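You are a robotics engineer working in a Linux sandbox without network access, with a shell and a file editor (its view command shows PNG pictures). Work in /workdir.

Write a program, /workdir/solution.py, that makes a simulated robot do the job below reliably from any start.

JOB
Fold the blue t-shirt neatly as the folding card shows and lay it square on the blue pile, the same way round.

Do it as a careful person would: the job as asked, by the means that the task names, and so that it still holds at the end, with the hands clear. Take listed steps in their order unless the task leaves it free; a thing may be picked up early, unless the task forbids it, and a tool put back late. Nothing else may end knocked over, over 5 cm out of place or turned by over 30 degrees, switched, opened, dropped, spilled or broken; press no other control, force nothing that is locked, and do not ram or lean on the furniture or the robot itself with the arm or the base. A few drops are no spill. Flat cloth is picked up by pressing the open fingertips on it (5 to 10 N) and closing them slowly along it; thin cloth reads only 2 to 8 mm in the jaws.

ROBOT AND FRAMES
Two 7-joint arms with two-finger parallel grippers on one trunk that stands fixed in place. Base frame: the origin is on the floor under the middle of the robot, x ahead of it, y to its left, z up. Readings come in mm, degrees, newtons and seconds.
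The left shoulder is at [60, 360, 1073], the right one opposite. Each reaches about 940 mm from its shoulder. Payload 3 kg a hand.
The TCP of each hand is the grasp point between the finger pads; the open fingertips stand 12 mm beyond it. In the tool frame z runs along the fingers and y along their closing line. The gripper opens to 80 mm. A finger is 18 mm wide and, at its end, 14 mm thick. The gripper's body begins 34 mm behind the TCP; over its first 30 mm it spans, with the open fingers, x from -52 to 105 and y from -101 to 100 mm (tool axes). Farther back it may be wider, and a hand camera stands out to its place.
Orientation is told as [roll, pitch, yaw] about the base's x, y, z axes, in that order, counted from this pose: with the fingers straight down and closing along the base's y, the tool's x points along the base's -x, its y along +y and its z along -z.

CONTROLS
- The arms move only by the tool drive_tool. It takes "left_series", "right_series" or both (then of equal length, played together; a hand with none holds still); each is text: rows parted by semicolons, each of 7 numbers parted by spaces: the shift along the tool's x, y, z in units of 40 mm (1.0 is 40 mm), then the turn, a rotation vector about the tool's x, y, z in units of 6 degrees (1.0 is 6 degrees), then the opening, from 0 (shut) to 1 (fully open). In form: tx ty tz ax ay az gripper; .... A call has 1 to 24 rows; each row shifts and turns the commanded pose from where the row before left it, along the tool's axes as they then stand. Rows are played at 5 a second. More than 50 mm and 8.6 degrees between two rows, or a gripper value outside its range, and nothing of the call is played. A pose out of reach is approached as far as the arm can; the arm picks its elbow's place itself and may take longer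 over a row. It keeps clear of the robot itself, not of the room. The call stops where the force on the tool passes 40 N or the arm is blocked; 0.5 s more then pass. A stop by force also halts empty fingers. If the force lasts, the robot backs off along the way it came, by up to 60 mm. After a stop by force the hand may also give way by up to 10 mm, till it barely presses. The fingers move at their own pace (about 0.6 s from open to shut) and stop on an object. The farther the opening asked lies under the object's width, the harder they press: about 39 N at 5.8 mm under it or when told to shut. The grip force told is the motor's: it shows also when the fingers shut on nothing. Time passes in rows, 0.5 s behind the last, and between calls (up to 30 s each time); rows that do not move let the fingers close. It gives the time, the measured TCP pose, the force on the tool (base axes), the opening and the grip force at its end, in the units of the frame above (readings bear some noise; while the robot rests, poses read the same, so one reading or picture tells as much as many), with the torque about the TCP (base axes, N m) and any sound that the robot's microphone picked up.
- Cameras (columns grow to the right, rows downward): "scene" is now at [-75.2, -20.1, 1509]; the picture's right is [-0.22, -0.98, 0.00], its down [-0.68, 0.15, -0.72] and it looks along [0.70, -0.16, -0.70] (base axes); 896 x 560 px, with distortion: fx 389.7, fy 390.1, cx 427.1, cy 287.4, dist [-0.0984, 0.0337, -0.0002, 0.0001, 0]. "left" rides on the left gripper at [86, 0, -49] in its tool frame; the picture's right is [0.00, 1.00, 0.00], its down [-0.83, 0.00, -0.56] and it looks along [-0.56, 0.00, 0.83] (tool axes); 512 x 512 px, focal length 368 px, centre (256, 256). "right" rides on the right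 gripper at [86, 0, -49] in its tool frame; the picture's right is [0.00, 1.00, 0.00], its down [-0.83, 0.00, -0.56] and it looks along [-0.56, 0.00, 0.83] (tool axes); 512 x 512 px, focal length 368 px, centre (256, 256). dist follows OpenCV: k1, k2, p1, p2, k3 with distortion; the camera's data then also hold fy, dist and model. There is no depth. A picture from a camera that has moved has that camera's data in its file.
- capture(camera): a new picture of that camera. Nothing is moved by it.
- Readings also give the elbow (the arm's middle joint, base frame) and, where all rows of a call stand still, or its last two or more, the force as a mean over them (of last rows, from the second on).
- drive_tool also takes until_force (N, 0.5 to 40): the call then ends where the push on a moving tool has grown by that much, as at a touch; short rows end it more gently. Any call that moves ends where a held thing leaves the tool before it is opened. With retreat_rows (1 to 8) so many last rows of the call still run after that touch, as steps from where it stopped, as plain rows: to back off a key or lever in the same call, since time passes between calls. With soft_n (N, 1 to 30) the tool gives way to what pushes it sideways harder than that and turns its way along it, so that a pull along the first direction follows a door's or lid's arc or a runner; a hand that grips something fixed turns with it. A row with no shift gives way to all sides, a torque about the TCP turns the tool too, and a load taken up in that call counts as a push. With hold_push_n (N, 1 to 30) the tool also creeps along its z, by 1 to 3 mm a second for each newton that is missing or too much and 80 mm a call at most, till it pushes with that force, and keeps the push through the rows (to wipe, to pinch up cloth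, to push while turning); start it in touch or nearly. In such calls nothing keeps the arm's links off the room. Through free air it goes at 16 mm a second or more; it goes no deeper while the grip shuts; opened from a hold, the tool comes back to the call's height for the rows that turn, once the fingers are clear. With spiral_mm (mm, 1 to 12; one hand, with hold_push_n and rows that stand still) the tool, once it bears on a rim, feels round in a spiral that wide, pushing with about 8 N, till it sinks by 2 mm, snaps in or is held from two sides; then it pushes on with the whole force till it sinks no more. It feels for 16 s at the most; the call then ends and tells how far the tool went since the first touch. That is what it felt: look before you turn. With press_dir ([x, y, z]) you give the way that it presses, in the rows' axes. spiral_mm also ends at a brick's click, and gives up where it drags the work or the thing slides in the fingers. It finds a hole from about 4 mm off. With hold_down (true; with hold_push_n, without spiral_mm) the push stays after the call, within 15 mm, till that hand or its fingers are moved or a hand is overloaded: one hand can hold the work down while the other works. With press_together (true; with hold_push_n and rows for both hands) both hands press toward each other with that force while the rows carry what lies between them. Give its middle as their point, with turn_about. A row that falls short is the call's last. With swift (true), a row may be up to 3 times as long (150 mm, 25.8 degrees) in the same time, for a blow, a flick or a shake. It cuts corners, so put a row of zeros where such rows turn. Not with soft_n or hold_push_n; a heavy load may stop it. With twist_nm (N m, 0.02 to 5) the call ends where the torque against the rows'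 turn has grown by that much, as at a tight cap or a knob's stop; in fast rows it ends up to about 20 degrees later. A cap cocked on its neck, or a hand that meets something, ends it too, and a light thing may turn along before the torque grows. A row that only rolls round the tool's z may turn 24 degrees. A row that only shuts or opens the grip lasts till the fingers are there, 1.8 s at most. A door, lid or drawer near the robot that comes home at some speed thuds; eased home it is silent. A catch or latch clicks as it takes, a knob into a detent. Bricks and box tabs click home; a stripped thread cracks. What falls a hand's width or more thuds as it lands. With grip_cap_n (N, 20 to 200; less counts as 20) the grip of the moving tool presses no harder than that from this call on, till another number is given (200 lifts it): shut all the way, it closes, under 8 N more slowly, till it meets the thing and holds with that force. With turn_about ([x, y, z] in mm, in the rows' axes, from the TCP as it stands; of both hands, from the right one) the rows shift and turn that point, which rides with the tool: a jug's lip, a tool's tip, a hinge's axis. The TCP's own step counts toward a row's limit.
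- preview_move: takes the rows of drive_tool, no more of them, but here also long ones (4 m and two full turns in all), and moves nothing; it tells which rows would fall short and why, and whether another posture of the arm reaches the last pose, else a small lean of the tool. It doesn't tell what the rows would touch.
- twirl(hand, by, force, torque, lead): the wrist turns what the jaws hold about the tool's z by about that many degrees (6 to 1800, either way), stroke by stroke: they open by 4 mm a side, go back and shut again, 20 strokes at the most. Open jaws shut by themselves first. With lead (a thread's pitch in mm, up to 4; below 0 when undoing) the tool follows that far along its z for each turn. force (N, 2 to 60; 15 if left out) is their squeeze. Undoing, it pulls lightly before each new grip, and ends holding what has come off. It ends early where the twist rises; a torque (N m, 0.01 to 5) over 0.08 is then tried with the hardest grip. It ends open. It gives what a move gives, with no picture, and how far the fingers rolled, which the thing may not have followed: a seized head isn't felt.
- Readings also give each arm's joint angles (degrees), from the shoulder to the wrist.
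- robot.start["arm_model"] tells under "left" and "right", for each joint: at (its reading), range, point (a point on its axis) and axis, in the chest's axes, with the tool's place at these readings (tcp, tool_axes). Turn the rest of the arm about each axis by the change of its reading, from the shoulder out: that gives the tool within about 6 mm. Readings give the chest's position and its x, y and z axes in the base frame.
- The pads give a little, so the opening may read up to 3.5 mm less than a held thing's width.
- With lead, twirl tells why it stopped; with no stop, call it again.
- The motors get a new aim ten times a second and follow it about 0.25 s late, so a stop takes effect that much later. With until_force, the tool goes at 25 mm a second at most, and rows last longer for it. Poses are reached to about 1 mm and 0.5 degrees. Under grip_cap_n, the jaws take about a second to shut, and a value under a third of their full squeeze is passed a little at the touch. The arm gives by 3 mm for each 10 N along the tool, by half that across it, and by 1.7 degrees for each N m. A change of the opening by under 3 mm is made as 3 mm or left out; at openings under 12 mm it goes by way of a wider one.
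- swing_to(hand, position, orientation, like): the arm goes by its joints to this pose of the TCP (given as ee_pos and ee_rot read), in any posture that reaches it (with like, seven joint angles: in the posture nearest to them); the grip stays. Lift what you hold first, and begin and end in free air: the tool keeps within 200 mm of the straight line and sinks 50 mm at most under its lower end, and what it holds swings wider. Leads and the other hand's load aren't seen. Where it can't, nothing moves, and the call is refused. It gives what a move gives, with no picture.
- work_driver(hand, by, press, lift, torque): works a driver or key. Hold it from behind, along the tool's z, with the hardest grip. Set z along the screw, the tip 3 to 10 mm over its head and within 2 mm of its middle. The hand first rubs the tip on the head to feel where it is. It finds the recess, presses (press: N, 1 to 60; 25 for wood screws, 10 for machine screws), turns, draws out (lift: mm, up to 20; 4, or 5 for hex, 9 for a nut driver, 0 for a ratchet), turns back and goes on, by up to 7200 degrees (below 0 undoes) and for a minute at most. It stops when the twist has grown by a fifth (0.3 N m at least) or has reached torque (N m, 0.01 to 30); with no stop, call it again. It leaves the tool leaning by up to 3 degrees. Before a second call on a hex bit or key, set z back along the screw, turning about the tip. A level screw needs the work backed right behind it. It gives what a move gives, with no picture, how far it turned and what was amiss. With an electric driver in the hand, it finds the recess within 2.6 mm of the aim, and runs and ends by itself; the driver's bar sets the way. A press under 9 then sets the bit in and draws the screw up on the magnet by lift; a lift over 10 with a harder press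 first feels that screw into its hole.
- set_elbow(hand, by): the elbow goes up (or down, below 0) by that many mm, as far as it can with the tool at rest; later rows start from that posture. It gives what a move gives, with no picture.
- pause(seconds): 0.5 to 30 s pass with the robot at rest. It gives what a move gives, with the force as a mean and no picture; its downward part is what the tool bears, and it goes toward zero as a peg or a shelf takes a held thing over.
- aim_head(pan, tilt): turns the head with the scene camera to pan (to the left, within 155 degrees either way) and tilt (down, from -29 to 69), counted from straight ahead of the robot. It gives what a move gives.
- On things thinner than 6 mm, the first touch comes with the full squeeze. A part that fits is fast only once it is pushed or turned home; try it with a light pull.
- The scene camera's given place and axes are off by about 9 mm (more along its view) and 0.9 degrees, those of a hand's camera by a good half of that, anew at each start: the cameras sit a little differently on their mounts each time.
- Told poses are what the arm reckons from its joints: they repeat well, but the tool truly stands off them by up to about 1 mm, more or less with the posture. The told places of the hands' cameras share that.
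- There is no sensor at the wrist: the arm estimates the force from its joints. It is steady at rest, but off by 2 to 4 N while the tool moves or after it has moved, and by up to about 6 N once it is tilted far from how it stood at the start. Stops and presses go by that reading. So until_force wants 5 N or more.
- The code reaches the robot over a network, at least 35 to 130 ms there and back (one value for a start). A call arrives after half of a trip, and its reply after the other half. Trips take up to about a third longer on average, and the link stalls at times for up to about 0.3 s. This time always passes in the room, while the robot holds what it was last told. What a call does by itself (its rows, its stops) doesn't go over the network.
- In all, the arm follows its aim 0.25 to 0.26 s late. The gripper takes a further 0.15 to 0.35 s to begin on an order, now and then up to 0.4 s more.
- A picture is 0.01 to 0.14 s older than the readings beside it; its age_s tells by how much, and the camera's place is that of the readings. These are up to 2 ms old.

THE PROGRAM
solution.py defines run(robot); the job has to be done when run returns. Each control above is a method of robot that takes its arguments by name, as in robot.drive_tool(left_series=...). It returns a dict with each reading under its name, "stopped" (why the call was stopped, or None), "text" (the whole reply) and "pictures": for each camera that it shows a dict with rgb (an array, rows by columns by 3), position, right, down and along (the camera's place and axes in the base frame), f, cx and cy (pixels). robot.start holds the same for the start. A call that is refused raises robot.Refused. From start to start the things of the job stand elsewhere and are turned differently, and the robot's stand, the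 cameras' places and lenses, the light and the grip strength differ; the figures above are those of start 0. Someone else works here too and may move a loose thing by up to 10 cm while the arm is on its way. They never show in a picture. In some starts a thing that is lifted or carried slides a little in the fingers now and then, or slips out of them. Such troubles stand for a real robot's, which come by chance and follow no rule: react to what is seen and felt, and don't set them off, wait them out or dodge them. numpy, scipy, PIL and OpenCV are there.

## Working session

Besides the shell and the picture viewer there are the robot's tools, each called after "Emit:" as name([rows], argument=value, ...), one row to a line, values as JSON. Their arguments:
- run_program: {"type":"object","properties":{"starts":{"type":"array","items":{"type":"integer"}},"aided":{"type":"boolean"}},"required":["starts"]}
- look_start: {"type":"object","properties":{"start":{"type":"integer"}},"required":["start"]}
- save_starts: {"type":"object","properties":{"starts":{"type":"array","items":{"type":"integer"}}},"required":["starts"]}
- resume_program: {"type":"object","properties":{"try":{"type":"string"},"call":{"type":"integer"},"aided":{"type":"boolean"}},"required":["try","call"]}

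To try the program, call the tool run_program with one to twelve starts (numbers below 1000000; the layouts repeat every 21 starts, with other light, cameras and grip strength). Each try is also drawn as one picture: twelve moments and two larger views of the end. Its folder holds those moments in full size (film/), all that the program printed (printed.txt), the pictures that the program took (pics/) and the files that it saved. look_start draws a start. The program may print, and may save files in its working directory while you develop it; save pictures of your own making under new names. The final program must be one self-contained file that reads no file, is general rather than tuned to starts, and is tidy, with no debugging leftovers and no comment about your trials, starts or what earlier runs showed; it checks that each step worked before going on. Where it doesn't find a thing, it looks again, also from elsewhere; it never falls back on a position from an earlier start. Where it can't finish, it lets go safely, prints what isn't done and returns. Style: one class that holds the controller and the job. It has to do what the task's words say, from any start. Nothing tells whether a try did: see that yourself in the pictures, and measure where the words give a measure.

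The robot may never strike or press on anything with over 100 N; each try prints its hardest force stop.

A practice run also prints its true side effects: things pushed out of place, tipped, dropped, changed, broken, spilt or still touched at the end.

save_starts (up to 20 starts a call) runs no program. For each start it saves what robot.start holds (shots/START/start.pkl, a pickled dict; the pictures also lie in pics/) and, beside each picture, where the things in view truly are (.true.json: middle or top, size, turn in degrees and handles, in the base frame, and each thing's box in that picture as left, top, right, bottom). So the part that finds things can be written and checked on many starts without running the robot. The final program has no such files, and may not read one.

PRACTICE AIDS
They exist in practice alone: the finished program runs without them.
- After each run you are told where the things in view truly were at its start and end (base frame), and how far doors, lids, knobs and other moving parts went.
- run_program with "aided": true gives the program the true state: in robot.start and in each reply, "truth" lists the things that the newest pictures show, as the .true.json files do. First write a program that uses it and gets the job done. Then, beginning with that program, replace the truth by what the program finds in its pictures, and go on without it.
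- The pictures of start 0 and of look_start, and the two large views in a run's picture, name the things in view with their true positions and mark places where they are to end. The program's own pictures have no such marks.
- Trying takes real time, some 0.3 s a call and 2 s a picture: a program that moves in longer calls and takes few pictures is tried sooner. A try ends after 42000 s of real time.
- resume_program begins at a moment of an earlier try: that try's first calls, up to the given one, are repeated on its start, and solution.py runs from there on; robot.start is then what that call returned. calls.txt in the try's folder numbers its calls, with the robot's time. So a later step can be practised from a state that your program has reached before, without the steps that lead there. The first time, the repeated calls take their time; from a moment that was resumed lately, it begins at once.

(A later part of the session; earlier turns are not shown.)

```bash
cd /workdir; for d in runs/011_*; do echo $d; grep -v -E "== (survey|calib|find|feel|take|dry)" $d/log.txt | sed 's/ own.*//' | cut -c1-330; done;  python3 dev/g.py 011_start0,011_start10,011_start14 -3,-1 6 280
```

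```text
runs/011_start0
Traceback (most recent call last):
  File "solution.py", line 636, in stages
    s.tag = s.stage = n.replace('_', ''); s.found = None; getattr(s, n)(); s.note('== '+n)
                                                          ~~~~~~~~~~~~~^^
  File "solution.py", line 352, in calibrate
    self.move(**{h: [self.camera_pose(spots[h] + (*aside, 0), distance, self.attitude(yaw, lean)), ()]
    ~~~~~~~~~^^^^^^^^^^^^^^^^^^^^^^^^^^^^^^^^^^^^^^^^^^^^^^^^^^^^^^^^^^^^^^^^^^^^^^^^^^^^^^^^^^^^^^^^^
  File "solution.py", line 131, in move
    rows[h].append((now[h][0] + (goal[h][0] - now[h][0]) * t, axes, goal[h][2]))
                                                                    ~~~~~~~^^^
IndexError: list index out of range

pile (array([ 749. , -678.3]), 3.6329505443573, 365.0744123317771, 293.7893799550203) top None edge None table 740.0 mount {'left': array([0., 0., 0., 0., 0., 0.]), 'right': array([0., 0., 0., 0., 0., 0.])}
runs/011_start10
Traceback (most recent call last):
  File "solution.py", line 636, in stages
    s.tag = s.stage = n.replace('_', ''); s.found = None; getattr(s, n)(); s.note('== '+n)
                                                          ~~~~~~~~~~~~~^^
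  File "solution.py", line 352, in calibrate
    self.move(**{h: [self.camera_pose(spots[h] + (*aside, 0), distance, self.attitude(yaw, lean)), ()]
    ~~~~~~~~~^^^^^^^^^^^^^^^^^^^^^^^^^^^^^^^^^^^^^^^^^^^^^^^^^^^^^^^^^^^^^^^^^^^^^^^^^^^^^^^^^^^^^^^^^
  File "solution.py", line 131, in move
    rows[h].append((now[h][0] + (goal[h][0] - now[h][0]) * t, axes, goal[h][2]))
                                                                    ~~~~~~~^^^
IndexError: list index out of range

pile (array([ 681.5, -659.5]), 0.0, 369.0, 291.0) top None edge None table 740.0 mount {'left': array([0., 0., 0., 0., 0., 0.]), 'right': array([0., 0., 0., 0., 0., 0.])}
runs/011_start14
Traceback (most recent call last):
  File "solution.py", line 636, in stages
    s.tag = s.stage = n.replace('_', ''); s.found = None; getattr(s, n)(); s.note('== '+n)
                                                          ~~~~~~~~~~~~~^^
  File "solution.py", line 352, in calibrate
    self.move(**{h: [self.camera_pose(spots[h] + (*aside, 0), distance, self.attitude(yaw, lean)), ()]
    ~~~~~~~~~^^^^^^^^^^^^^^^^^^^^^^^^^^^^^^^^^^^^^^^^^^^^^^^^^^^^^^^^^^^^^^^^^^^^^^^^^^^^^^^^^^^^^^^^^
  File "solution.py", line 131, in move
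    rows[h].append((now[h][0] + (goal[h][0] - now[h][0]) * t, axes, goal[h][2]))
                                                                    ~~~~~~~^^^
IndexError: list index out of range

pile (array([ 768.5, -674.5]), 0.0, 387.0, 303.0) top None edge None table 740.0 mount {'left': array([0., 0., 0., 0., 0., 0.]), 'right': array([0., 0., 0., 0., 0., 0.])}
runs/011_start20
Traceback (most recent call last):
  File "solution.py", line 636, in stages
    s.tag = s.stage = n.replace('_', ''); s.found = None; getattr(s, n)(); s.note('== '+n)
                                                          ~~~~~~~~~~~~~^^
  File "solution.py", line 352, in calibrate
    self.move(**{h: [self.camera_pose(spots[h] + (*aside, 0), distance, self.attitude(yaw, lean)), ()]
    ~~~~~~~~~^^^^^^^^^^^^^^^^^^^^^^^^^^^^^^^^^^^^^^^^^^^^^^^^^^^^^^^^^^^^^^^^^^^^^^^^^^^^^^^^^^^^^^^^^
  File "solution.py", line 131, in move
    rows[h].append((now[h][0] + (goal[h][0] - now[h][0]) * t, axes, goal[h][2]))
                                                                    ~~~~~~~^^^
IndexError: list index out of range

pile (array([ 739.1, -737.8]), -0.895172119140625, 394.0768960170208, 307.0875194846369) top None edge None table 740.0 mount {'left': array([0., 0., 0., 0., 0., 0.]), 'right': array([0., 0., 0., 0., 0., 0.])}
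runs/011_start3
Traceback (most recent call last):
  File "solution.py", line 636, in stages
    s.tag = s.stage = n.replace('_', ''); s.found = None; getattr(s, n)(); s.note('== '+n)
                                                          ~~~~~~~~~~~~~^^
  File "solution.py", line 352, in calibrate
    self.move(**{h: [self.camera_pose(spots[h] + (*aside, 0), distance, self.attitude(yaw, lean)), ()]
    ~~~~~~~~~^^^^^^^^^^^^^^^^^^^^^^^^^^^^^^^^^^^^^^^^^^^^^^^^^^^^^^^^^^^^^^^^^^^^^^^^^^^^^^^^^^^^^^^^^
  File "solution.py", line 131, in move
    rows[h].append((now[h][0] + (goal[h][0] - now[h][0]) * t, axes, goal[h][2]))
                                                                    ~~~~~~~^^^
IndexError: list index out of range

pile (array([ 782. , -689.5]), 0.0, 384.0, 309.0) top None edge None table 740.0 mount {'left': array([0., 0., 0., 0., 0., 0.]), 'right': array([0., 0., 0., 0., 0., 0.])}
runs/011_start7
Traceback (most recent call last):
  File "solution.py", line 636, in stages
    s.tag = s.stage = n.replace('_', ''); s.found = None; getattr(s, n)(); s.note('== '+n)
                                                          ~~~~~~~~~~~~~^^
  File "solution.py", line 352, in calibrate
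    self.move(**{h: [self.camera_pose(spots[h] + (*aside, 0), distance, self.attitude(yaw, lean)), ()]
    ~~~~~~~~~^^^^^^^^^^^^^^^^^^^^^^^^^^^^^^^^^^^^^^^^^^^^^^^^^^^^^^^^^^^^^^^^^^^^^^^^^^^^^^^^^^^^^^^^^
  File "solution.py", line 131, in move
    rows[h].append((now[h][0] + (goal[h][0] - now[h][0]) * t, axes, goal[h][2]))
                                                                    ~~~~~~~^^^
IndexError: list index out of range

pile (array([ 701. , -692.5]), 0.0, 366.0, 297.0) top None edge None table 740.0 mount {'left': array([0., 0., 0., 0., 0., 0.]), 'right': array([0., 0., 0., 0., 0., 0.])}
```

View /workdir/pics/a.jpg

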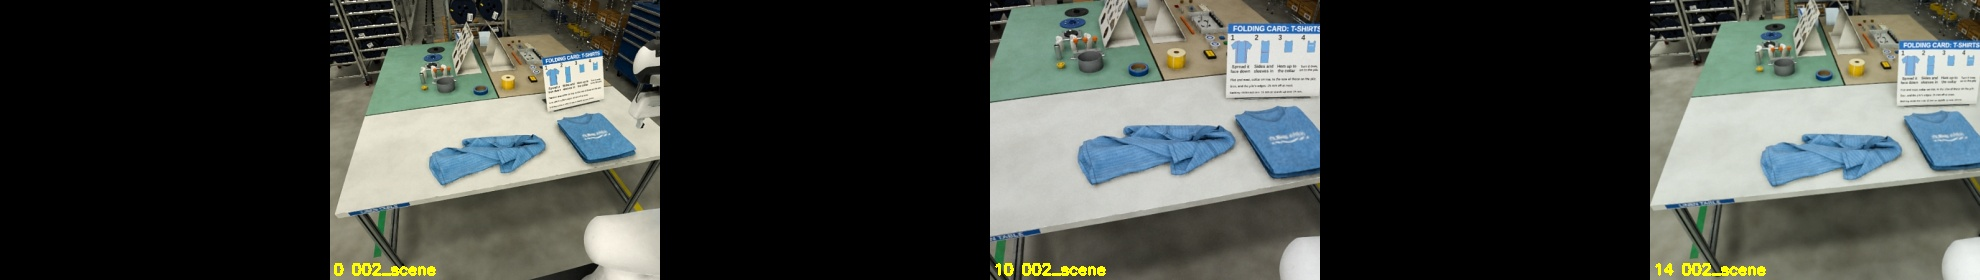

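```bash
cd /workdir; ls dev runs | head -100
```

```text
dev:
base.py
cal.py
e1.py
e2.py
e3.py
e4.py
e5.py
e6.py
fix010.pkl
g.py
hook.py
kin.py
mk.sh
r1.py
sol.py
st.py
tl.py
v.py

runs:
002_start1
004_start0
005_start0
006_start0
007_start0
007_start17
007_start19
007_start2
008_start0
008_start105
008_start126
008_start147
008_start168
008_start189
008_start21
008_start210
008_start231
008_start42
008_start63
008_start84
009_start0
009_start21
009_start42
009_start63
010_start0
010_start12
010_start13
010_start16
010_start18
010_start3
010_start5
010_start8
011_start0
011_start10
011_start14
011_start20
011_start3
011_start7
```

```bash
cd /workdir; cat dev/sol.py
```

```text
"""Fold the blue t-shirt as the card shows and lay it on the blue pile.

Base frame, millimetres and degrees. The shirt is worked on lying along the
table's front edge, hem to the left and collar to the right, because only a
strip of the table is within reach.
"""
import cv2
import numpy as np
from scipy.optimize import least_squares
from scipy.spatial.transform import Rotation

HANDS = ("left", "right")
SIDE = {"left": 1, "right": -1}
UP = np.array([0.0, 0.0, 1.0])
FINGERTIP = 12.0
CAMERA_IN_TOOL = np.array([86.0, 0.0, -49.0])
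CAMERA_AXIS = np.array([-0.5617, 0.0, 0.8274])
SHOULDER = np.array([60.0, 360.0, 1073.0])
WRIST_BACK, WRIST_ASIDE, WRIST_REACH = 207.0, 88.0, 708.0


class ShirtFolder:
    class Failed(Exception):
        """A step did not work out."""

    def __init__(self, robot):
        self.robot = robot
        self.state = dict(robot.start)
        self.aim = {h: self.measured(h) for h in HANDS}
        self.opening = {h: 1.0 for h in HANDS}
        self.mount = {h: np.zeros(6) for h in HANDS}
        self.table = 740.0
        self.p = {}

    def note(self, tag):
        pass

    # ------------------------------------------------------------ geometry

    @staticmethod
    def heading(azimuth):
        a = np.radians(azimuth)
        return np.array([np.cos(a), np.sin(a), 0.0])

    @staticmethod
    def azimuth(v):
        return float(np.degrees(np.arctan2(v[1], v[0])))

    def attitude(self, yaw, lean=0.0, toward=0.0):
        """Fingers down, turned by yaw, then leant toward an azimuth."""
        tilt = Rotation.from_rotvec(lean * self.heading(toward - 90), degrees=True)
        return (tilt * Rotation.from_euler("z", yaw, degrees=True)).as_matrix() @ np.diag([-1.0, 1, -1])

    def at(self, xy, height):
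        return np.array([xy[0], xy[1], self.table + height])

    @staticmethod
    def overreach(hand, position, axes):
        """By how much the wrist would be too far from the shoulder."""
        arm = position - WRIST_BACK * axes[:, 2] - SHOULDER * [1, SIDE[hand], 1]
        along = arm @ axes[:, 2]
        aside = np.sqrt(arm @ arm - along ** 2) - WRIST_ASIDE
        return np.hypot(along, aside) - WRIST_REACH

    def pose(self, hand, position, yaw, least=0.0, toward=None, most=80.0, spare=0.0):
        """A pose that leans no more than its reach calls for."""
        position = np.asarray(position, float)
        if toward is None:
            toward = self.azimuth(position - SHOULDER * [1, SIDE[hand], 1])
        for lean in np.arange(least, most + 1, 1.0):
            axes = self.attitude(yaw, lean, toward)
            if self.overreach(hand, position, axes) <= -spare:
                break
        return position, axes

    # -------------------------------------------------------------- motion

    def measured(self, hand):
        turn = Rotation.from_euler("xyz", self.state[hand + "_ee_rot"], degrees=True)
        return np.array(self.state[hand + "_ee_pos"], float), turn.as_matrix() @ np.diag([-1.0, 1, -1])

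    def width(self, hand):
        return self.state[hand + "_grip_width"]

    def play(self, rows, **options):
        """Drive through rows of (position, axes, opening); tell whether all were reached."""
        count = len(next(iter(rows.values())))
        for first in range(0, count, 24):
            series = {}
            for hand, poses in rows.items():
                position, axes = self.aim[hand]
                text = []
                for to, to_axes, opening in poses[first:first + 24]:
                    shift = axes.T @ (to - position) / 40
                    turn = Rotation.from_matrix(axes.T @ to_axes).as_rotvec(degrees=True) / 6
                    text.append(" ".join(f"{v:.4f}" for v in (*shift, *turn, opening)))
                    position, axes = to, to_axes
                series[hand + "_series"] = "; ".join(text)
                self.aim[hand], self.opening[hand] = (position, axes), opening
            self.state.update(self.robot.drive_tool(**series, **options))
            reached = not self.state["stopped"]
            for hand in rows:
                position, axes = self.measured(hand)
                off = np.linalg.norm(position - self.aim[hand][0])
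                twist = np.degrees(Rotation.from_matrix(axes.T @ self.aim[hand][1]).magnitude())
                if off > 6 or twist > 2.5 or self.state["stopped"] or "hold_push_n" in options:
                    self.aim[hand] = position, axes
                reached &= off < 12 and twist < 6
            if not reached:
                return False
        return True

    def move(self, step=120.0, turn=22.0, **ways):
        """Take the hands together through waypoints (position, axes[, opening]); None keeps a value."""
        options = {k: ways.pop(k) for k in list(ways) if k not in HANDS}
        ways = {h: w if isinstance(w, list) else [w] for h, w in ways.items()}
        now = {h: (*self.aim[h], self.opening[h]) for h in ways}
        rows = {h: [] for h in ways}
        for i in range(max(map(len, ways.values()))):
            goal, spin, count = {}, {}, 1
            for h, way in ways.items():
                point = (*way[min(i, len(way) - 1)], None, None)
                goal[h] = [old if new is None else new for old, new in zip(now[h], point)]
                goal[h][0] = np.asarray(goal[h][0], float)
                spin[h] = Rotation.from_matrix(now[h][1].T @ goal[h][1]).as_rotvec(degrees=True)
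                need = max(np.linalg.norm(goal[h][0] - now[h][0]) / step, np.linalg.norm(spin[h]) / turn)
                count = max(count, int(np.ceil(need)))
            for h in ways:
                for t in np.arange(1, count + 1) / count:
                    axes = now[h][1] @ Rotation.from_rotvec(spin[h] * t, degrees=True).as_matrix()
                    rows[h].append((now[h][0] + (goal[h][0] - now[h][0]) * t, axes, goal[h][2]))
            now = goal
        if step > 49 or turn > 8.5:
            options["swift"] = True
        return self.play(rows, **options)

    def pinch(self, grips, thickness, opening):
        """Press the open fingertips on the cloth at the given poses and close them along it."""
        self.move(**{h: [(p + 45 * UP, axes, opening), (p + (thickness - 2) * UP,)]
                     for h, (p, axes) in grips.items()})
        self.note("over")
        self.play({h: [(*self.aim[h], opening)] * 2 for h in grips}, hold_push_n=6)
        self.note("pressed")
        steps = self.p.get("close", (0.0,))
        self.play({h: [(*self.aim[h], opening * s) for s in steps] for h in grips}, hold_push_n=6)
        self.note("pinched")

    def let_go(self, outward, sweep=40.0):
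        """Open and stroke the edge that stood in the jaws flat, outward, then rise."""
        self.move(step=45, turn=8, **{h: (None, None, 0.3) for h in outward})
        self.move(step=25, turn=8, **{h: [(self.aim[h][0] + sweep * d,), (self.aim[h][0] + (sweep + 10) * d + 22 * UP,)]
                                      for h, d in outward.items()})
        self.move(**{h: (self.aim[h][0] + 90 * UP, None, 1.0) for h in outward})

    # -------------------------------------------------------------- vision

    @staticmethod
    def shifted(picture, mount):
        """The picture with its camera moved and turned in its own axes."""
        axes = np.array([picture["right"], picture["down"], picture["along"]], float)
        right, down, along = Rotation.from_rotvec(mount[3:], degrees=True).as_matrix() @ axes
        return {**picture, "position": picture["position"] + mount[:3] @ axes,
                "right": right, "down": down, "along": along}

    @staticmethod
    def project(picture, points):
        d = np.asarray(points, float) - picture["position"]
        depth = np.maximum(d @ picture["along"], 1e-3)
        x = np.clip(d @ picture["right"] / depth, -2, 2)
        y = np.clip(d @ picture["down"] / depth, -2, 2)
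        k1, k2, p1, p2, k3 = picture.get("dist", np.zeros(5))
        r2 = x * x + y * y
        radial = 1 + r2 * (k1 + r2 * (k2 + r2 * k3))
        u = x * radial + 2 * p1 * x * y + p2 * (r2 + 2 * x * x)
        v = y * radial + 2 * p2 * x * y + p1 * (r2 + 2 * y * y)
        return np.stack([picture["cx"] + picture["f"] * u,
                         picture["cy"] + picture.get("fy", picture["f"]) * v], -1).astype(np.float32)

    def look(self, camera):
        """A new picture, with its mount corrected and the part that fingers hide marked."""
        picture = self.robot.capture(camera=camera)["pictures"][camera]
        picture = self.shifted(picture, self.mount.get(camera, np.zeros(6)))
        free = np.ones(picture["rgb"].shape[:2], np.uint8)
        if camera in HANDS:
            position, axes = self.measured(camera)
            gap = self.width(camera) / 2
            for sign in (1, -1):
                box = [(x, sign * y, z) for x in (-14, 13) for y in (gap - 5, gap + 30) for z in (-30, 14)]
                corners = self.project(picture, position + np.array(box) @ axes.T)
                cv2.fillConvexPoly(free, cv2.convexHull(corners.astype(np.int32)), 0)
        picture["free"] = free
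        return picture

    def camera_pose(self, target, distance, axes):
        """The tool pose whose camera looks at the target from that distance."""
        return target - axes @ (distance * CAMERA_AXIS + CAMERA_IN_TOOL), axes

    @staticmethod
    def blueness(rgb):
        colour = cv2.GaussianBlur(rgb.astype(np.float32), (0, 0), 0.8)
        return (colour[..., 2] - colour[..., 0]) / (colour[..., 2] + colour[..., 0] + 25)

    def blue(self, picture):
        """Above 0 where the picture shows blue cloth, whatever the colour cast."""
        tone = self.blueness(picture["rgb"])
        light = picture["rgb"].sum(2, dtype=np.float32)
        ground = np.percentile(tone[light > np.percentile(light, 70)], 15)
        rich = tone[(tone > ground + 0.15) & (light > 100)]
        return tone - ground - (0.45 * (np.median(rich) - ground) if len(rich) > 300 else 0.2)

    @staticmethod
    def grid(centre, half, cell=1.0):
        """Points of a level plane; rows run along x, columns along y."""
        x = centre[0] + np.arange(-half[0], half[0], cell)
        y = centre[1] + np.arange(-half[1], half[1], cell)
        return np.stack([*np.meshgrid(x, y, indexing="ij"), np.full((len(x), len(y)), centre[2])], -1)

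    def outlines(self, pictures, centre, half, cell=1.0, least=15000):
        """Outlines of the blue things in a level plane, each spot judged from the steepest view."""
        plane = self.grid(centre, half, cell)
        best = np.zeros(plane.shape[:2], np.float32)
        mask = np.zeros(plane.shape[:2], np.uint8)
        for picture in pictures:
            pixels = self.project(picture, plane)
            ray = picture["position"] - plane
            steep = ray[..., 2] / np.linalg.norm(ray, axis=-1)
            steep *= cv2.remap(picture["free"], pixels, None, cv2.INTER_NEAREST)
            shown = cv2.remap(self.blue(picture), pixels, None, cv2.INTER_LINEAR, borderMode=cv2.BORDER_REPLICATE) > 0
            mask = np.where(steep > best, shown, mask).astype(np.uint8)
            best = np.maximum(best, steep)
        mask = cv2.morphologyEx(mask, cv2.MORPH_OPEN, np.ones((3, 3), np.uint8))
        found = cv2.findContours(mask, cv2.RETR_EXTERNAL, cv2.CHAIN_APPROX_NONE)[0]
        found = sorted(found, key=cv2.contourArea, reverse=True)
        return [plane[c[:, 0, 1], c[:, 0, 0], :2] for c in found if cv2.contourArea(c) * cell ** 2 > least]

    @staticmethod
    def area(outline):
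        return cv2.contourArea(outline.astype(np.float32))

    @staticmethod
    def middle(outline):
        m = cv2.moments(outline.astype(np.float32))
        return np.array([m["m10"], m["m01"]]) / m["m00"]

    def farthest(self, outline, azimuth):
        reach = outline @ self.heading(azimuth)[:2]
        return outline[reach > reach.max() - 1.5].mean(0)

    def box(self, outline, near):
        """The smallest rectangle round an outline: middle, azimuth (close to near), length, width."""
        turn = cv2.minAreaRect(outline.astype(np.float32))[2]
        turn = near + (turn - near + 45) % 90 - 45
        frame = np.array([self.heading(turn)[:2], self.heading(turn + 90)[:2]])
        local = outline @ frame.T
        return (local.max(0) + local.min(0)) / 2 @ frame, turn, *np.ptp(local, axis=0)

    def track(self, pictures, centre):
        """Pixels of the same bits of cloth in all pictures, NaN where one is not seen."""
        half, patch, search = 170, 14, 34
        plane = self.grid(centre, (half, half))
        maps = [self.project(p, plane) for p in pictures]
        views = []
        for picture, pixels in zip(pictures, maps):
            grey = cv2.remap(np.log(picture["rgb"].sum(2, dtype=np.float32) + 30), pixels, None, cv2.INTER_LINEAR)
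            grey = cv2.GaussianBlur(grey, (0, 0), 0.9)
            grey -= cv2.GaussianBlur(grey, (0, 0), 4)
            views.append(grey / np.sqrt(cv2.GaussianBlur(grey * grey, (0, 0), 5) + 1e-5))
        cloth = cv2.remap(self.blue(pictures[0]), maps[0], None, cv2.INTER_LINEAR) > 0
        edge = patch + search
        tracks = []
        for i in range(edge, 2 * half - edge, 8):
            for j in range(edge, 2 * half - edge, 8):
                if not cloth[i - 8:i + 9, j - 8:j + 9].all():
                    continue
                sample = views[0][i - patch:i + patch + 1, j - patch:j + patch + 1]
                seen = [maps[0][i, j]]
                for view, pixels in zip(views[1:], maps[1:]):
                    spot = self.match(view[i - edge:i + edge + 1, j - edge:j + edge + 1], sample)
                    if spot is None:
                        seen.append((np.nan, np.nan))
                    else:
                        (a, b), (da, db) = np.divmod(spot + (i - search, j - search), 1)
                        cell = pixels[int(a):int(a) + 2, int(b):int(b) + 2]
                        seen.append(np.einsum("a,b,abk->k", (1 - da, da), (1 - db, db), cell))
                tracks.append(seen)
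        tracks = np.array(tracks, float).reshape(-1, len(pictures), 2)
        return tracks[np.isfinite(tracks[..., 0]).sum(1) >= min(3, len(pictures))]

    @staticmethod
    def match(area, sample):
        """Where the sample lies in the area, if that is beyond doubt."""
        s = cv2.matchTemplate(area, sample, cv2.TM_CCOEFF_NORMED)
        a, b = np.unravel_index(s.argmax(), s.shape)
        if not (0 < a < len(s) - 1 and 0 < b < len(s) - 1) or s[a, b] < 0.45:
            return None
        best = s[a, b]
        da = (s[a + 1, b] - s[a - 1, b]) / (2 * (2 * best - s[a + 1, b] - s[a - 1, b]) + 1e-9)
        db = (s[a, b + 1] - s[a, b - 1]) / (2 * (2 * best - s[a, b + 1] - s[a, b - 1]) + 1e-9)
        s[max(a - 3, 0):a + 4, max(b - 3, 0):b + 4] = 0
        return np.array([a + da, b + db]) if s.max() < 0.8 * best else None

    @staticmethod
    def triangulate(pictures, tracks):
        """The points that the tracks show, and by how many pixels each sight misses its point."""
< truncated lines 305-324 >
...2).sum(1, keepdims=True)) ** 0.4
            return np.r_[soft.ravel() / 0.7, mount / (5, 5, 5, 0.5, 0.5, 0.5)]

        return least_squares(misses, np.zeros(6)).x

    # ------------------------------------------------------ getting ready

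    def park(self):
        self.move(**{h: ((400, 620 * SIDE[h], 1100), self.attitude(0), 1.0) for h in HANDS})

    def survey(self):
        """Find the shirt and the pile roughly, from the head."""
        self.park()
        things = self.outlines([self.look("scene")], self.at((750, -200), 20), (400, 950), 3.0, 25000)
        if len(things) < 2:
            raise self.Failed("the shirt and the pile were not both found")
        pile = max(things, key=lambda o: self.area(o) / np.prod(self.box(o, 0)[2:]))
        self.pile = self.box(pile, 0)
        self.heap = next(o for o in things if o is not pile)

    def calibrate(self):
        """Look at the shirt from several sides to learn how the hand cameras sit."""
        middle = self.middle(self.heap)
        spots = {h: self.at(middle + (-25, 170 * SIDE[h] + 20), 25) for h in HANDS}
        pictures = {h: [] for h in HANDS}
        views = ((0, -22, 270, (0, 0)), (-60, 0, 250, (0, 0)), (0, 10, 330, (0, 0)),
                 (0, -10, 220, (-50, 0)), (70, 0, 270, (-20, 0)))
        for yaw, lean, distance, aside in views:
            self.move(**{h: [self.camera_pose(spots[h] + (*aside, 0), distance, self.attitude(yaw, lean)), ()]
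                         for h in HANDS})
            for h in HANDS:
                pictures[h].append(self.look(h))
        for h in HANDS:
            mount = self.fit_mount(pictures[h], spots[h])
            if mount is None:
                raise self.Failed("the hand cameras could not be calibrated")
            self.mount[h] = mount

    def find_front_edge(self):
        """The table's front edge: the strongest straight step from dark to light near the robot."""
        y = self.middle(self.heap)[1]
        near = self.heap[:, 0].min()
        spots = {h: self.at((near, y + 190 * SIDE[h]), 0) for h in HANDS}
        self.move(**{h: [self.camera_pose(spots[h], 380, self.attitude(0, -30)), ()] for h in HANDS})
        self.heap_pictures = [self.look(h) for h in HANDS]
        points = []
        for picture, spot in zip(self.heap_pictures, spots.values()):
            plane = self.grid(spot - (90, 0, 0), (130, 150))
            pixels = self.project(picture, plane)
            light = cv2.remap(np.log(picture["rgb"].sum(2, dtype=np.float32) + 30), pixels, None, cv2.INTER_LINEAR)
            cloth = cv2.remap(self.blue(picture), pixels, None, cv2.INTER_LINEAR) > 0
            light = cv2.GaussianBlur(light, (9, 3), 0)
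            rise = (light[6:] - light[:-6]) * (cv2.dilate(cloth.astype(np.uint8), np.ones((13, 5)))[3:-3] == 0)
            points += [plane[3 + rise[:, j].argmax(), j, :2] for j in range(0, rise.shape[1], 5)]
        x, y = np.transpose(points)
        line = least_squares(lambda k: k[0] + k[1] * y - x, (np.median(x), 0), loss="cauchy")
        self.edge = line.x[0] + abs(line.x[1]) * 300

    def feel_table(self):
        spot = (self.edge + 90, self.heap[:, 1].max() + 150)
        self.move(left=[(self.at(spot, 160), self.attitude(0)), (self.at(spot, 40),)])
        self.move(left=(self.at(spot, -15),), step=5, turn=8, until_force=6)
        if not self.state["stopped"]:
            raise self.Failed("the table top was not felt")
        self.table = self.measured("left")[0][2] - FINGERTIP
        self.move(left=(self.at(spot, 160),))

    def find_pile(self):
        """Look straight down on the pile and measure its top."""
        axes = self.attitude(90, 22, -90)
        pictures = []
        for aside in (-70, 0):
            eye = self.at(self.pile[0] + (aside - 15, 0), 450)
            self.move(right=[(eye - axes @ CAMERA_IN_TOOL, axes, 1.0), ()])
            pictures.insert(0, self.look("right"))
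        centre = self.at(self.pile[0], 40)
        tracks = self.track(pictures, centre)
        self.pile_top = centre[2] = np.median(self.triangulate(pictures, tracks)[0][:, 2]) if len(tracks) > 3 else centre[2]
        things = self.outlines(pictures[:1], centre, (270, 220), least=50000)
        if not things:
            raise self.Failed("the pile was not found")
        self.pile = self.box(things[0], 0)

    def view_shirt(self, height, y=(170, -230)):
        """The shirt's outline at that height over the table, from both hand cameras."""
        axes = self.attitude(0, -8)
        self.move(**{h: [(self.at((self.edge + 30, v), 440) - axes @ CAMERA_IN_TOOL, axes, 1.0), ()]
                     for h, v in zip(HANDS, y)})
        self.pictures = [self.look(h) for h in HANDS]
        right = self.pile[0][1] + self.pile[3] / 2 + 25
        centre = self.at((self.edge + 220, (right + 480) / 2), height)
        things = self.outlines(self.pictures, centre, (320, (480 - right) / 2))
        if not things:
            raise self.Failed("the shirt was not found")
        return things[0]

    # ------------------------------------------------------------- the job

    def level_grip(self, hand, xy, yaw, toward):
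        """Fingertips on the table at xy, leant about their closing line as far as the reach needs."""
        axes = self.pose(hand, self.at(xy, 50), yaw, toward=toward, most=20)[1]
        fingers = axes[:, 2]
        return self.at(xy, 9 * np.hypot(*fingers[:2])) - FINGERTIP * fingers, axes

    def take_side(self):
        """Pinch the hem corner and the cuff that belong to one side of the shirt."""
        middle = self.middle(self.heap)
        rough = self.farthest(self.heap, 45), self.farthest(self.heap[self.heap[:, 1] < middle[1] + 60], 160)
        poses = (self.camera_pose(self.at(rough[0] - (25, 10), 10), 230, self.attitude(-70, 12, 70)),
                 self.camera_pose(self.at(rough[1] + (10, -10), 10), 230, self.attitude(0, -25)))
        self.move(**{h: [pose, ()] for h, pose in zip(HANDS, poses)})
        near = [self.outlines([self.look(h)], self.at(xy, z), (60, 60), least=500)
                for h, xy, z in zip(HANDS, rough, (15, 8))]
        if not all(near):
            raise self.Failed("the hem corner and the cuff were not found")
        turn = self.azimuth(self.farthest(self.heap, 130) - self.farthest(self.heap, -90)) - 100
        turn = float(np.clip(turn, -10, 10))
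        corner = self.farthest(near[0][0], 40)
        cuff = self.farthest(near[1][0], 135)
        self.found = corner, cuff, turn
        across, inward, back, opening = self.p.get("hem", (30, 3, 20, 0.38))
        hem_xy = corner - (inward * self.heading(turn) + back * self.heading(turn + 90))[:2]
        cuff_xy = cuff + (15 * self.heading(turn) - 12 * self.heading(turn + 90))[:2]
        self.pinch({"left": self.level_grip("left", hem_xy, turn + across - 90, turn + across - 90),
                    "right": self.level_grip("right", cuff_xy, turn, turn)}, 10, opening)

    def side_pose(self, x, height, lean, y=0.0, x_right=None, rise=None):
        """Both hands on the shirt's side: the hem corner at that place, the cuff beside it."""
        span = self.p.get("span", 525)
        rise = self.p.get("rise", 110) if rise is None else rise
        left = self.at((x, self.hem_y + y), height)
        right = self.at((x if x_right is None else x_right, self.hem_y + y - span), height + rise)
        return {"left": self.pose("left", left, -90, lean, 0, spare=10), "right": self.pose("right", right, 90, lean, 0, spare=10)}

    def follow(self, poses, **options):
        return self.move(**{h: [pose[h] for pose in poses] for h in poses[0]}, **options)

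    def spread(self):
        """Lift the shirt by its side and lay it face down, from the far side toward the robot."""
        self.hem_y = 250.0
        self.centre_x = max(self.edge - self.p.get("over", 15), 520) + 140
        slide = self.p.get("slide", 0)
        first = {h: (self.aim[h][0] + 90 * UP,) for h in HANDS}
        high = 738 - self.p.get("rise", 110)
        half = {"left": self.pose("left", self.at((700, 190), 330), -80, 15), "right": self.pose("right", self.at((640, -250), 400), 50, 15)}
        self.follow([first, half, self.side_pose(620, high + 15, 45, -slide)], step=80)
        self.note("hanging")
        tuck, far = self.p.get("tuck", (75, 215))
        x = self.centre_x
        self.follow([self.side_pose(x + far - 150, high - tuck + 25, 45, -slide), self.side_pose(x + far - 40, high - tuck, 45, -slide),
                     self.side_pose(x + far, high - tuck - 50, 45, -slide)], step=70)
        self.note("tucked")
        self.follow([self.side_pose(x + far - 40, high - tuck - 130, 40, -slide),
                     self.side_pose(x + 40, 230, 30, -slide * 0.7, x + 10, 105),
                     self.side_pose(x - 110, 90, 20, -slide * 0.3, x - 220, 60),
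                     self.side_pose(x - 205, 30, 10, 0, x - 350, 5)], step=70)
        self.note("spread")

    def fold_near_side(self):
        x = self.centre_x - 140
        span = self.p.get("span", 525)
        way = {h: [] for h in HANDS}
        for angle in (50, 95, 140, 180):
            c, s = np.cos(np.radians(angle)), np.sin(np.radians(angle))
            way["left"].append((self.at((x - 70 * c, self.hem_y), 24 + 45 * s), self.attitude(-90 + self.p.get("hem", (30,))[0] * angle / 180)))
            way["right"].append((self.at((x - 192 * c, self.hem_y - span), 26 + 125 * s), self.attitude(90 + 35 * angle / 180)))
        self.move(step=70, **way)
        self.note("near folded")
        self.let_go({"left": self.heading(self.p.get("hem", (30,))[0]), "right": self.heading(35)})

    def side_line(self, outline, azimuth, margin=60):
        """x at y = 0 and slope of the strip's near (180) or far (0) side."""
        sign = np.cos(np.radians(azimuth))
        y = np.arange(outline[:, 1].min() + margin, outline[:, 1].max() - 20, 10.0)
        x = np.array([sign * (sign * outline[abs(outline[:, 1] - v) < 3, 0]).max() for v in y])
        return least_squares(lambda k: k[0] + k[1] * y - x, (np.median(x), 0), loss="soft_l1", f_scale=3).x

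    def fold_far_side(self):
        outline = self.view_shirt(6)
        self.note("viewed")
        near = self.side_line(outline, 180)
        corner = self.farthest(outline, 45)
        limit = self.p.get("limit", 905)
        far = outline[outline[:, 1] < outline[:, 1].min() + 220, 0].max()
        grips, ends = {}, {}
        for h, x in (("left", min(corner[0] - 18, limit - 5)), ("right", min(far - 35, limit))):
            y = SIDE[h] * ((SIDE[h] * outline[abs(outline[:, 0] - x) < 6, 1]).max() - 12)
            grips[h] = self.level_grip(h, (x, y), 0, 0)
            ends[h] = near[0] + near[1] * y + self.p.get("width", 280), x, y
        self.found = near, corner, far, ends
        self.pinch(grips, 10, 0.5)
        way = {h: [] for h in HANDS}
        for angle in (25, 60, 100, 140, 180):
            c, s = np.cos(np.radians(angle)), np.sin(np.radians(angle))
            for h, (line, x, y) in ends.items():
                radius = x - line - 12 * angle / 180
                point = self.at((line + radius * c, y), 24 + 0.8 * radius * s)
                way[h].append(self.pose(h, point, -SIDE[h] * angle * self.p.get("flip", 1.0)))
        self.move(step=70, **way)
        self.note("far folded")
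        self.let_go({h: self.heading(SIDE[h] * (270 - 180 * self.p.get("flip", 1.0))) for h in HANDS}, 30)

    def fold_hem(self):
        outline = self.view_shirt(8)
        self.note("viewed")
        near, far = self.side_line(outline, 180), self.side_line(outline, 0)
        hem, collar = outline[:, 1].max(), outline[:, 1].min()
        xs = {"right": max(near[0] + near[1] * hem + 35, self.edge + 15), "left": far[0] + far[1] * hem - 35}
        ys = {h: outline[abs(outline[:, 0] - x) < 6, 1].max() - 16 for h, x in xs.items()}
        self.found = near, far, hem, collar, xs, ys
        self.pinch({h: self.level_grip(h, (xs[h], ys[h]), 0, 0) for h in HANDS}, 12, 0.62)
        start = {h: self.aim[h][0] for h in HANDS}
        top = self.p.get("lift", 330)
        self.follow([{h: self.pose(h, start[h] + (0, 0, z), 0, spare=5) for h in HANDS} for z in (60, 200, top)], step=70)
        self.note("hem up")
        end = self.p.get("end", -110)
        middle = np.mean(list(ys.values()))
        path = ((0.35, 0.8 * top), (0.7, 0.45 * top), (0.93, 70), (1.0, 32))
        self.follow([{h: self.pose(h, self.at((xs[h], middle + (end - middle) * t), z), 0, toward=-50 if h == "left" else None)
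                      for h in HANDS} for t, z in path], step=70)
        self.note("hem folded")
        self.let_go({h: self.heading(-90) for h in HANDS})

    def turn_onto_pile(self):
        outline = self.view_shirt(14, (150, -190))
        self.note("viewed")
        middle, turn, length, width = self.box(outline, -90)
        self.found = middle, turn, length, width
        self.move(left=((450, 600, 1100), self.attitude(0)), right=(None,))
        inside, opening = self.p.get("last", (24, 0.85))
        xy = middle - (length / 2 - inside) * self.heading(turn)[:2]
        self.pinch({"right": self.level_grip("right", xy, turn + 90, turn + 90)}, 16, opening)
        along = self.heading(turn)
        self.move(step=70, right=[self.pose("right", self.at(xy, z) + s * along, turn + 90, spare=5)
                                  for s, z in ((10, 70), (70, 190), (180, 320), (300, 440))])
        self.note("lifted")
        centre, turn, pile_length = self.pile[:3]
        along = self.heading(turn)
        near = np.array([*centre, self.pile_top]) - pile_length / 2 * along
        self.move(step=70, right=[self.pose("right", near + 130 * along + (0, 300, 410), turn - 50, 25, spare=5),
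                                  self.pose("right", near + 230 * along + 400 * UP, turn - 90, 55, turn)])
        self.note("carried")
        way = []
        for s, z in ((335, 385), (325, 335), (250, 255), (150, 160), (60, 70), (15, 28)):
            lean = 30 + 35 * z / 385
            while self.overreach("right", near + s * along + z * UP, self.attitude(turn - 90, lean, turn)) > 6:
                s -= 2
            way.append((near + s * along + z * UP, self.attitude(turn - 90, lean, turn)))
        self.move(step=49, right=way[:2])
        self.note("touched down")
        self.move(step=49, right=way[2:])
        self.note("laid")
        self.move(step=45, turn=8, right=(None, None, 0.6))
        position, axes = self.aim["right"]
        self.move(step=45, turn=8, right=[(position - 45 * axes[:, 2] - 15 * along,), (position - 50 * along + 130 * UP,)])

    def job(self):
        self.survey()
        self.calibrate()
        self.find_front_edge()
        self.feel_table()
        self.find_pile()
        self.take_side()
        self.spread()
        self.fold_near_side()
        self.fold_far_side()
        self.fold_hem()
        self.turn_onto_pile()
```

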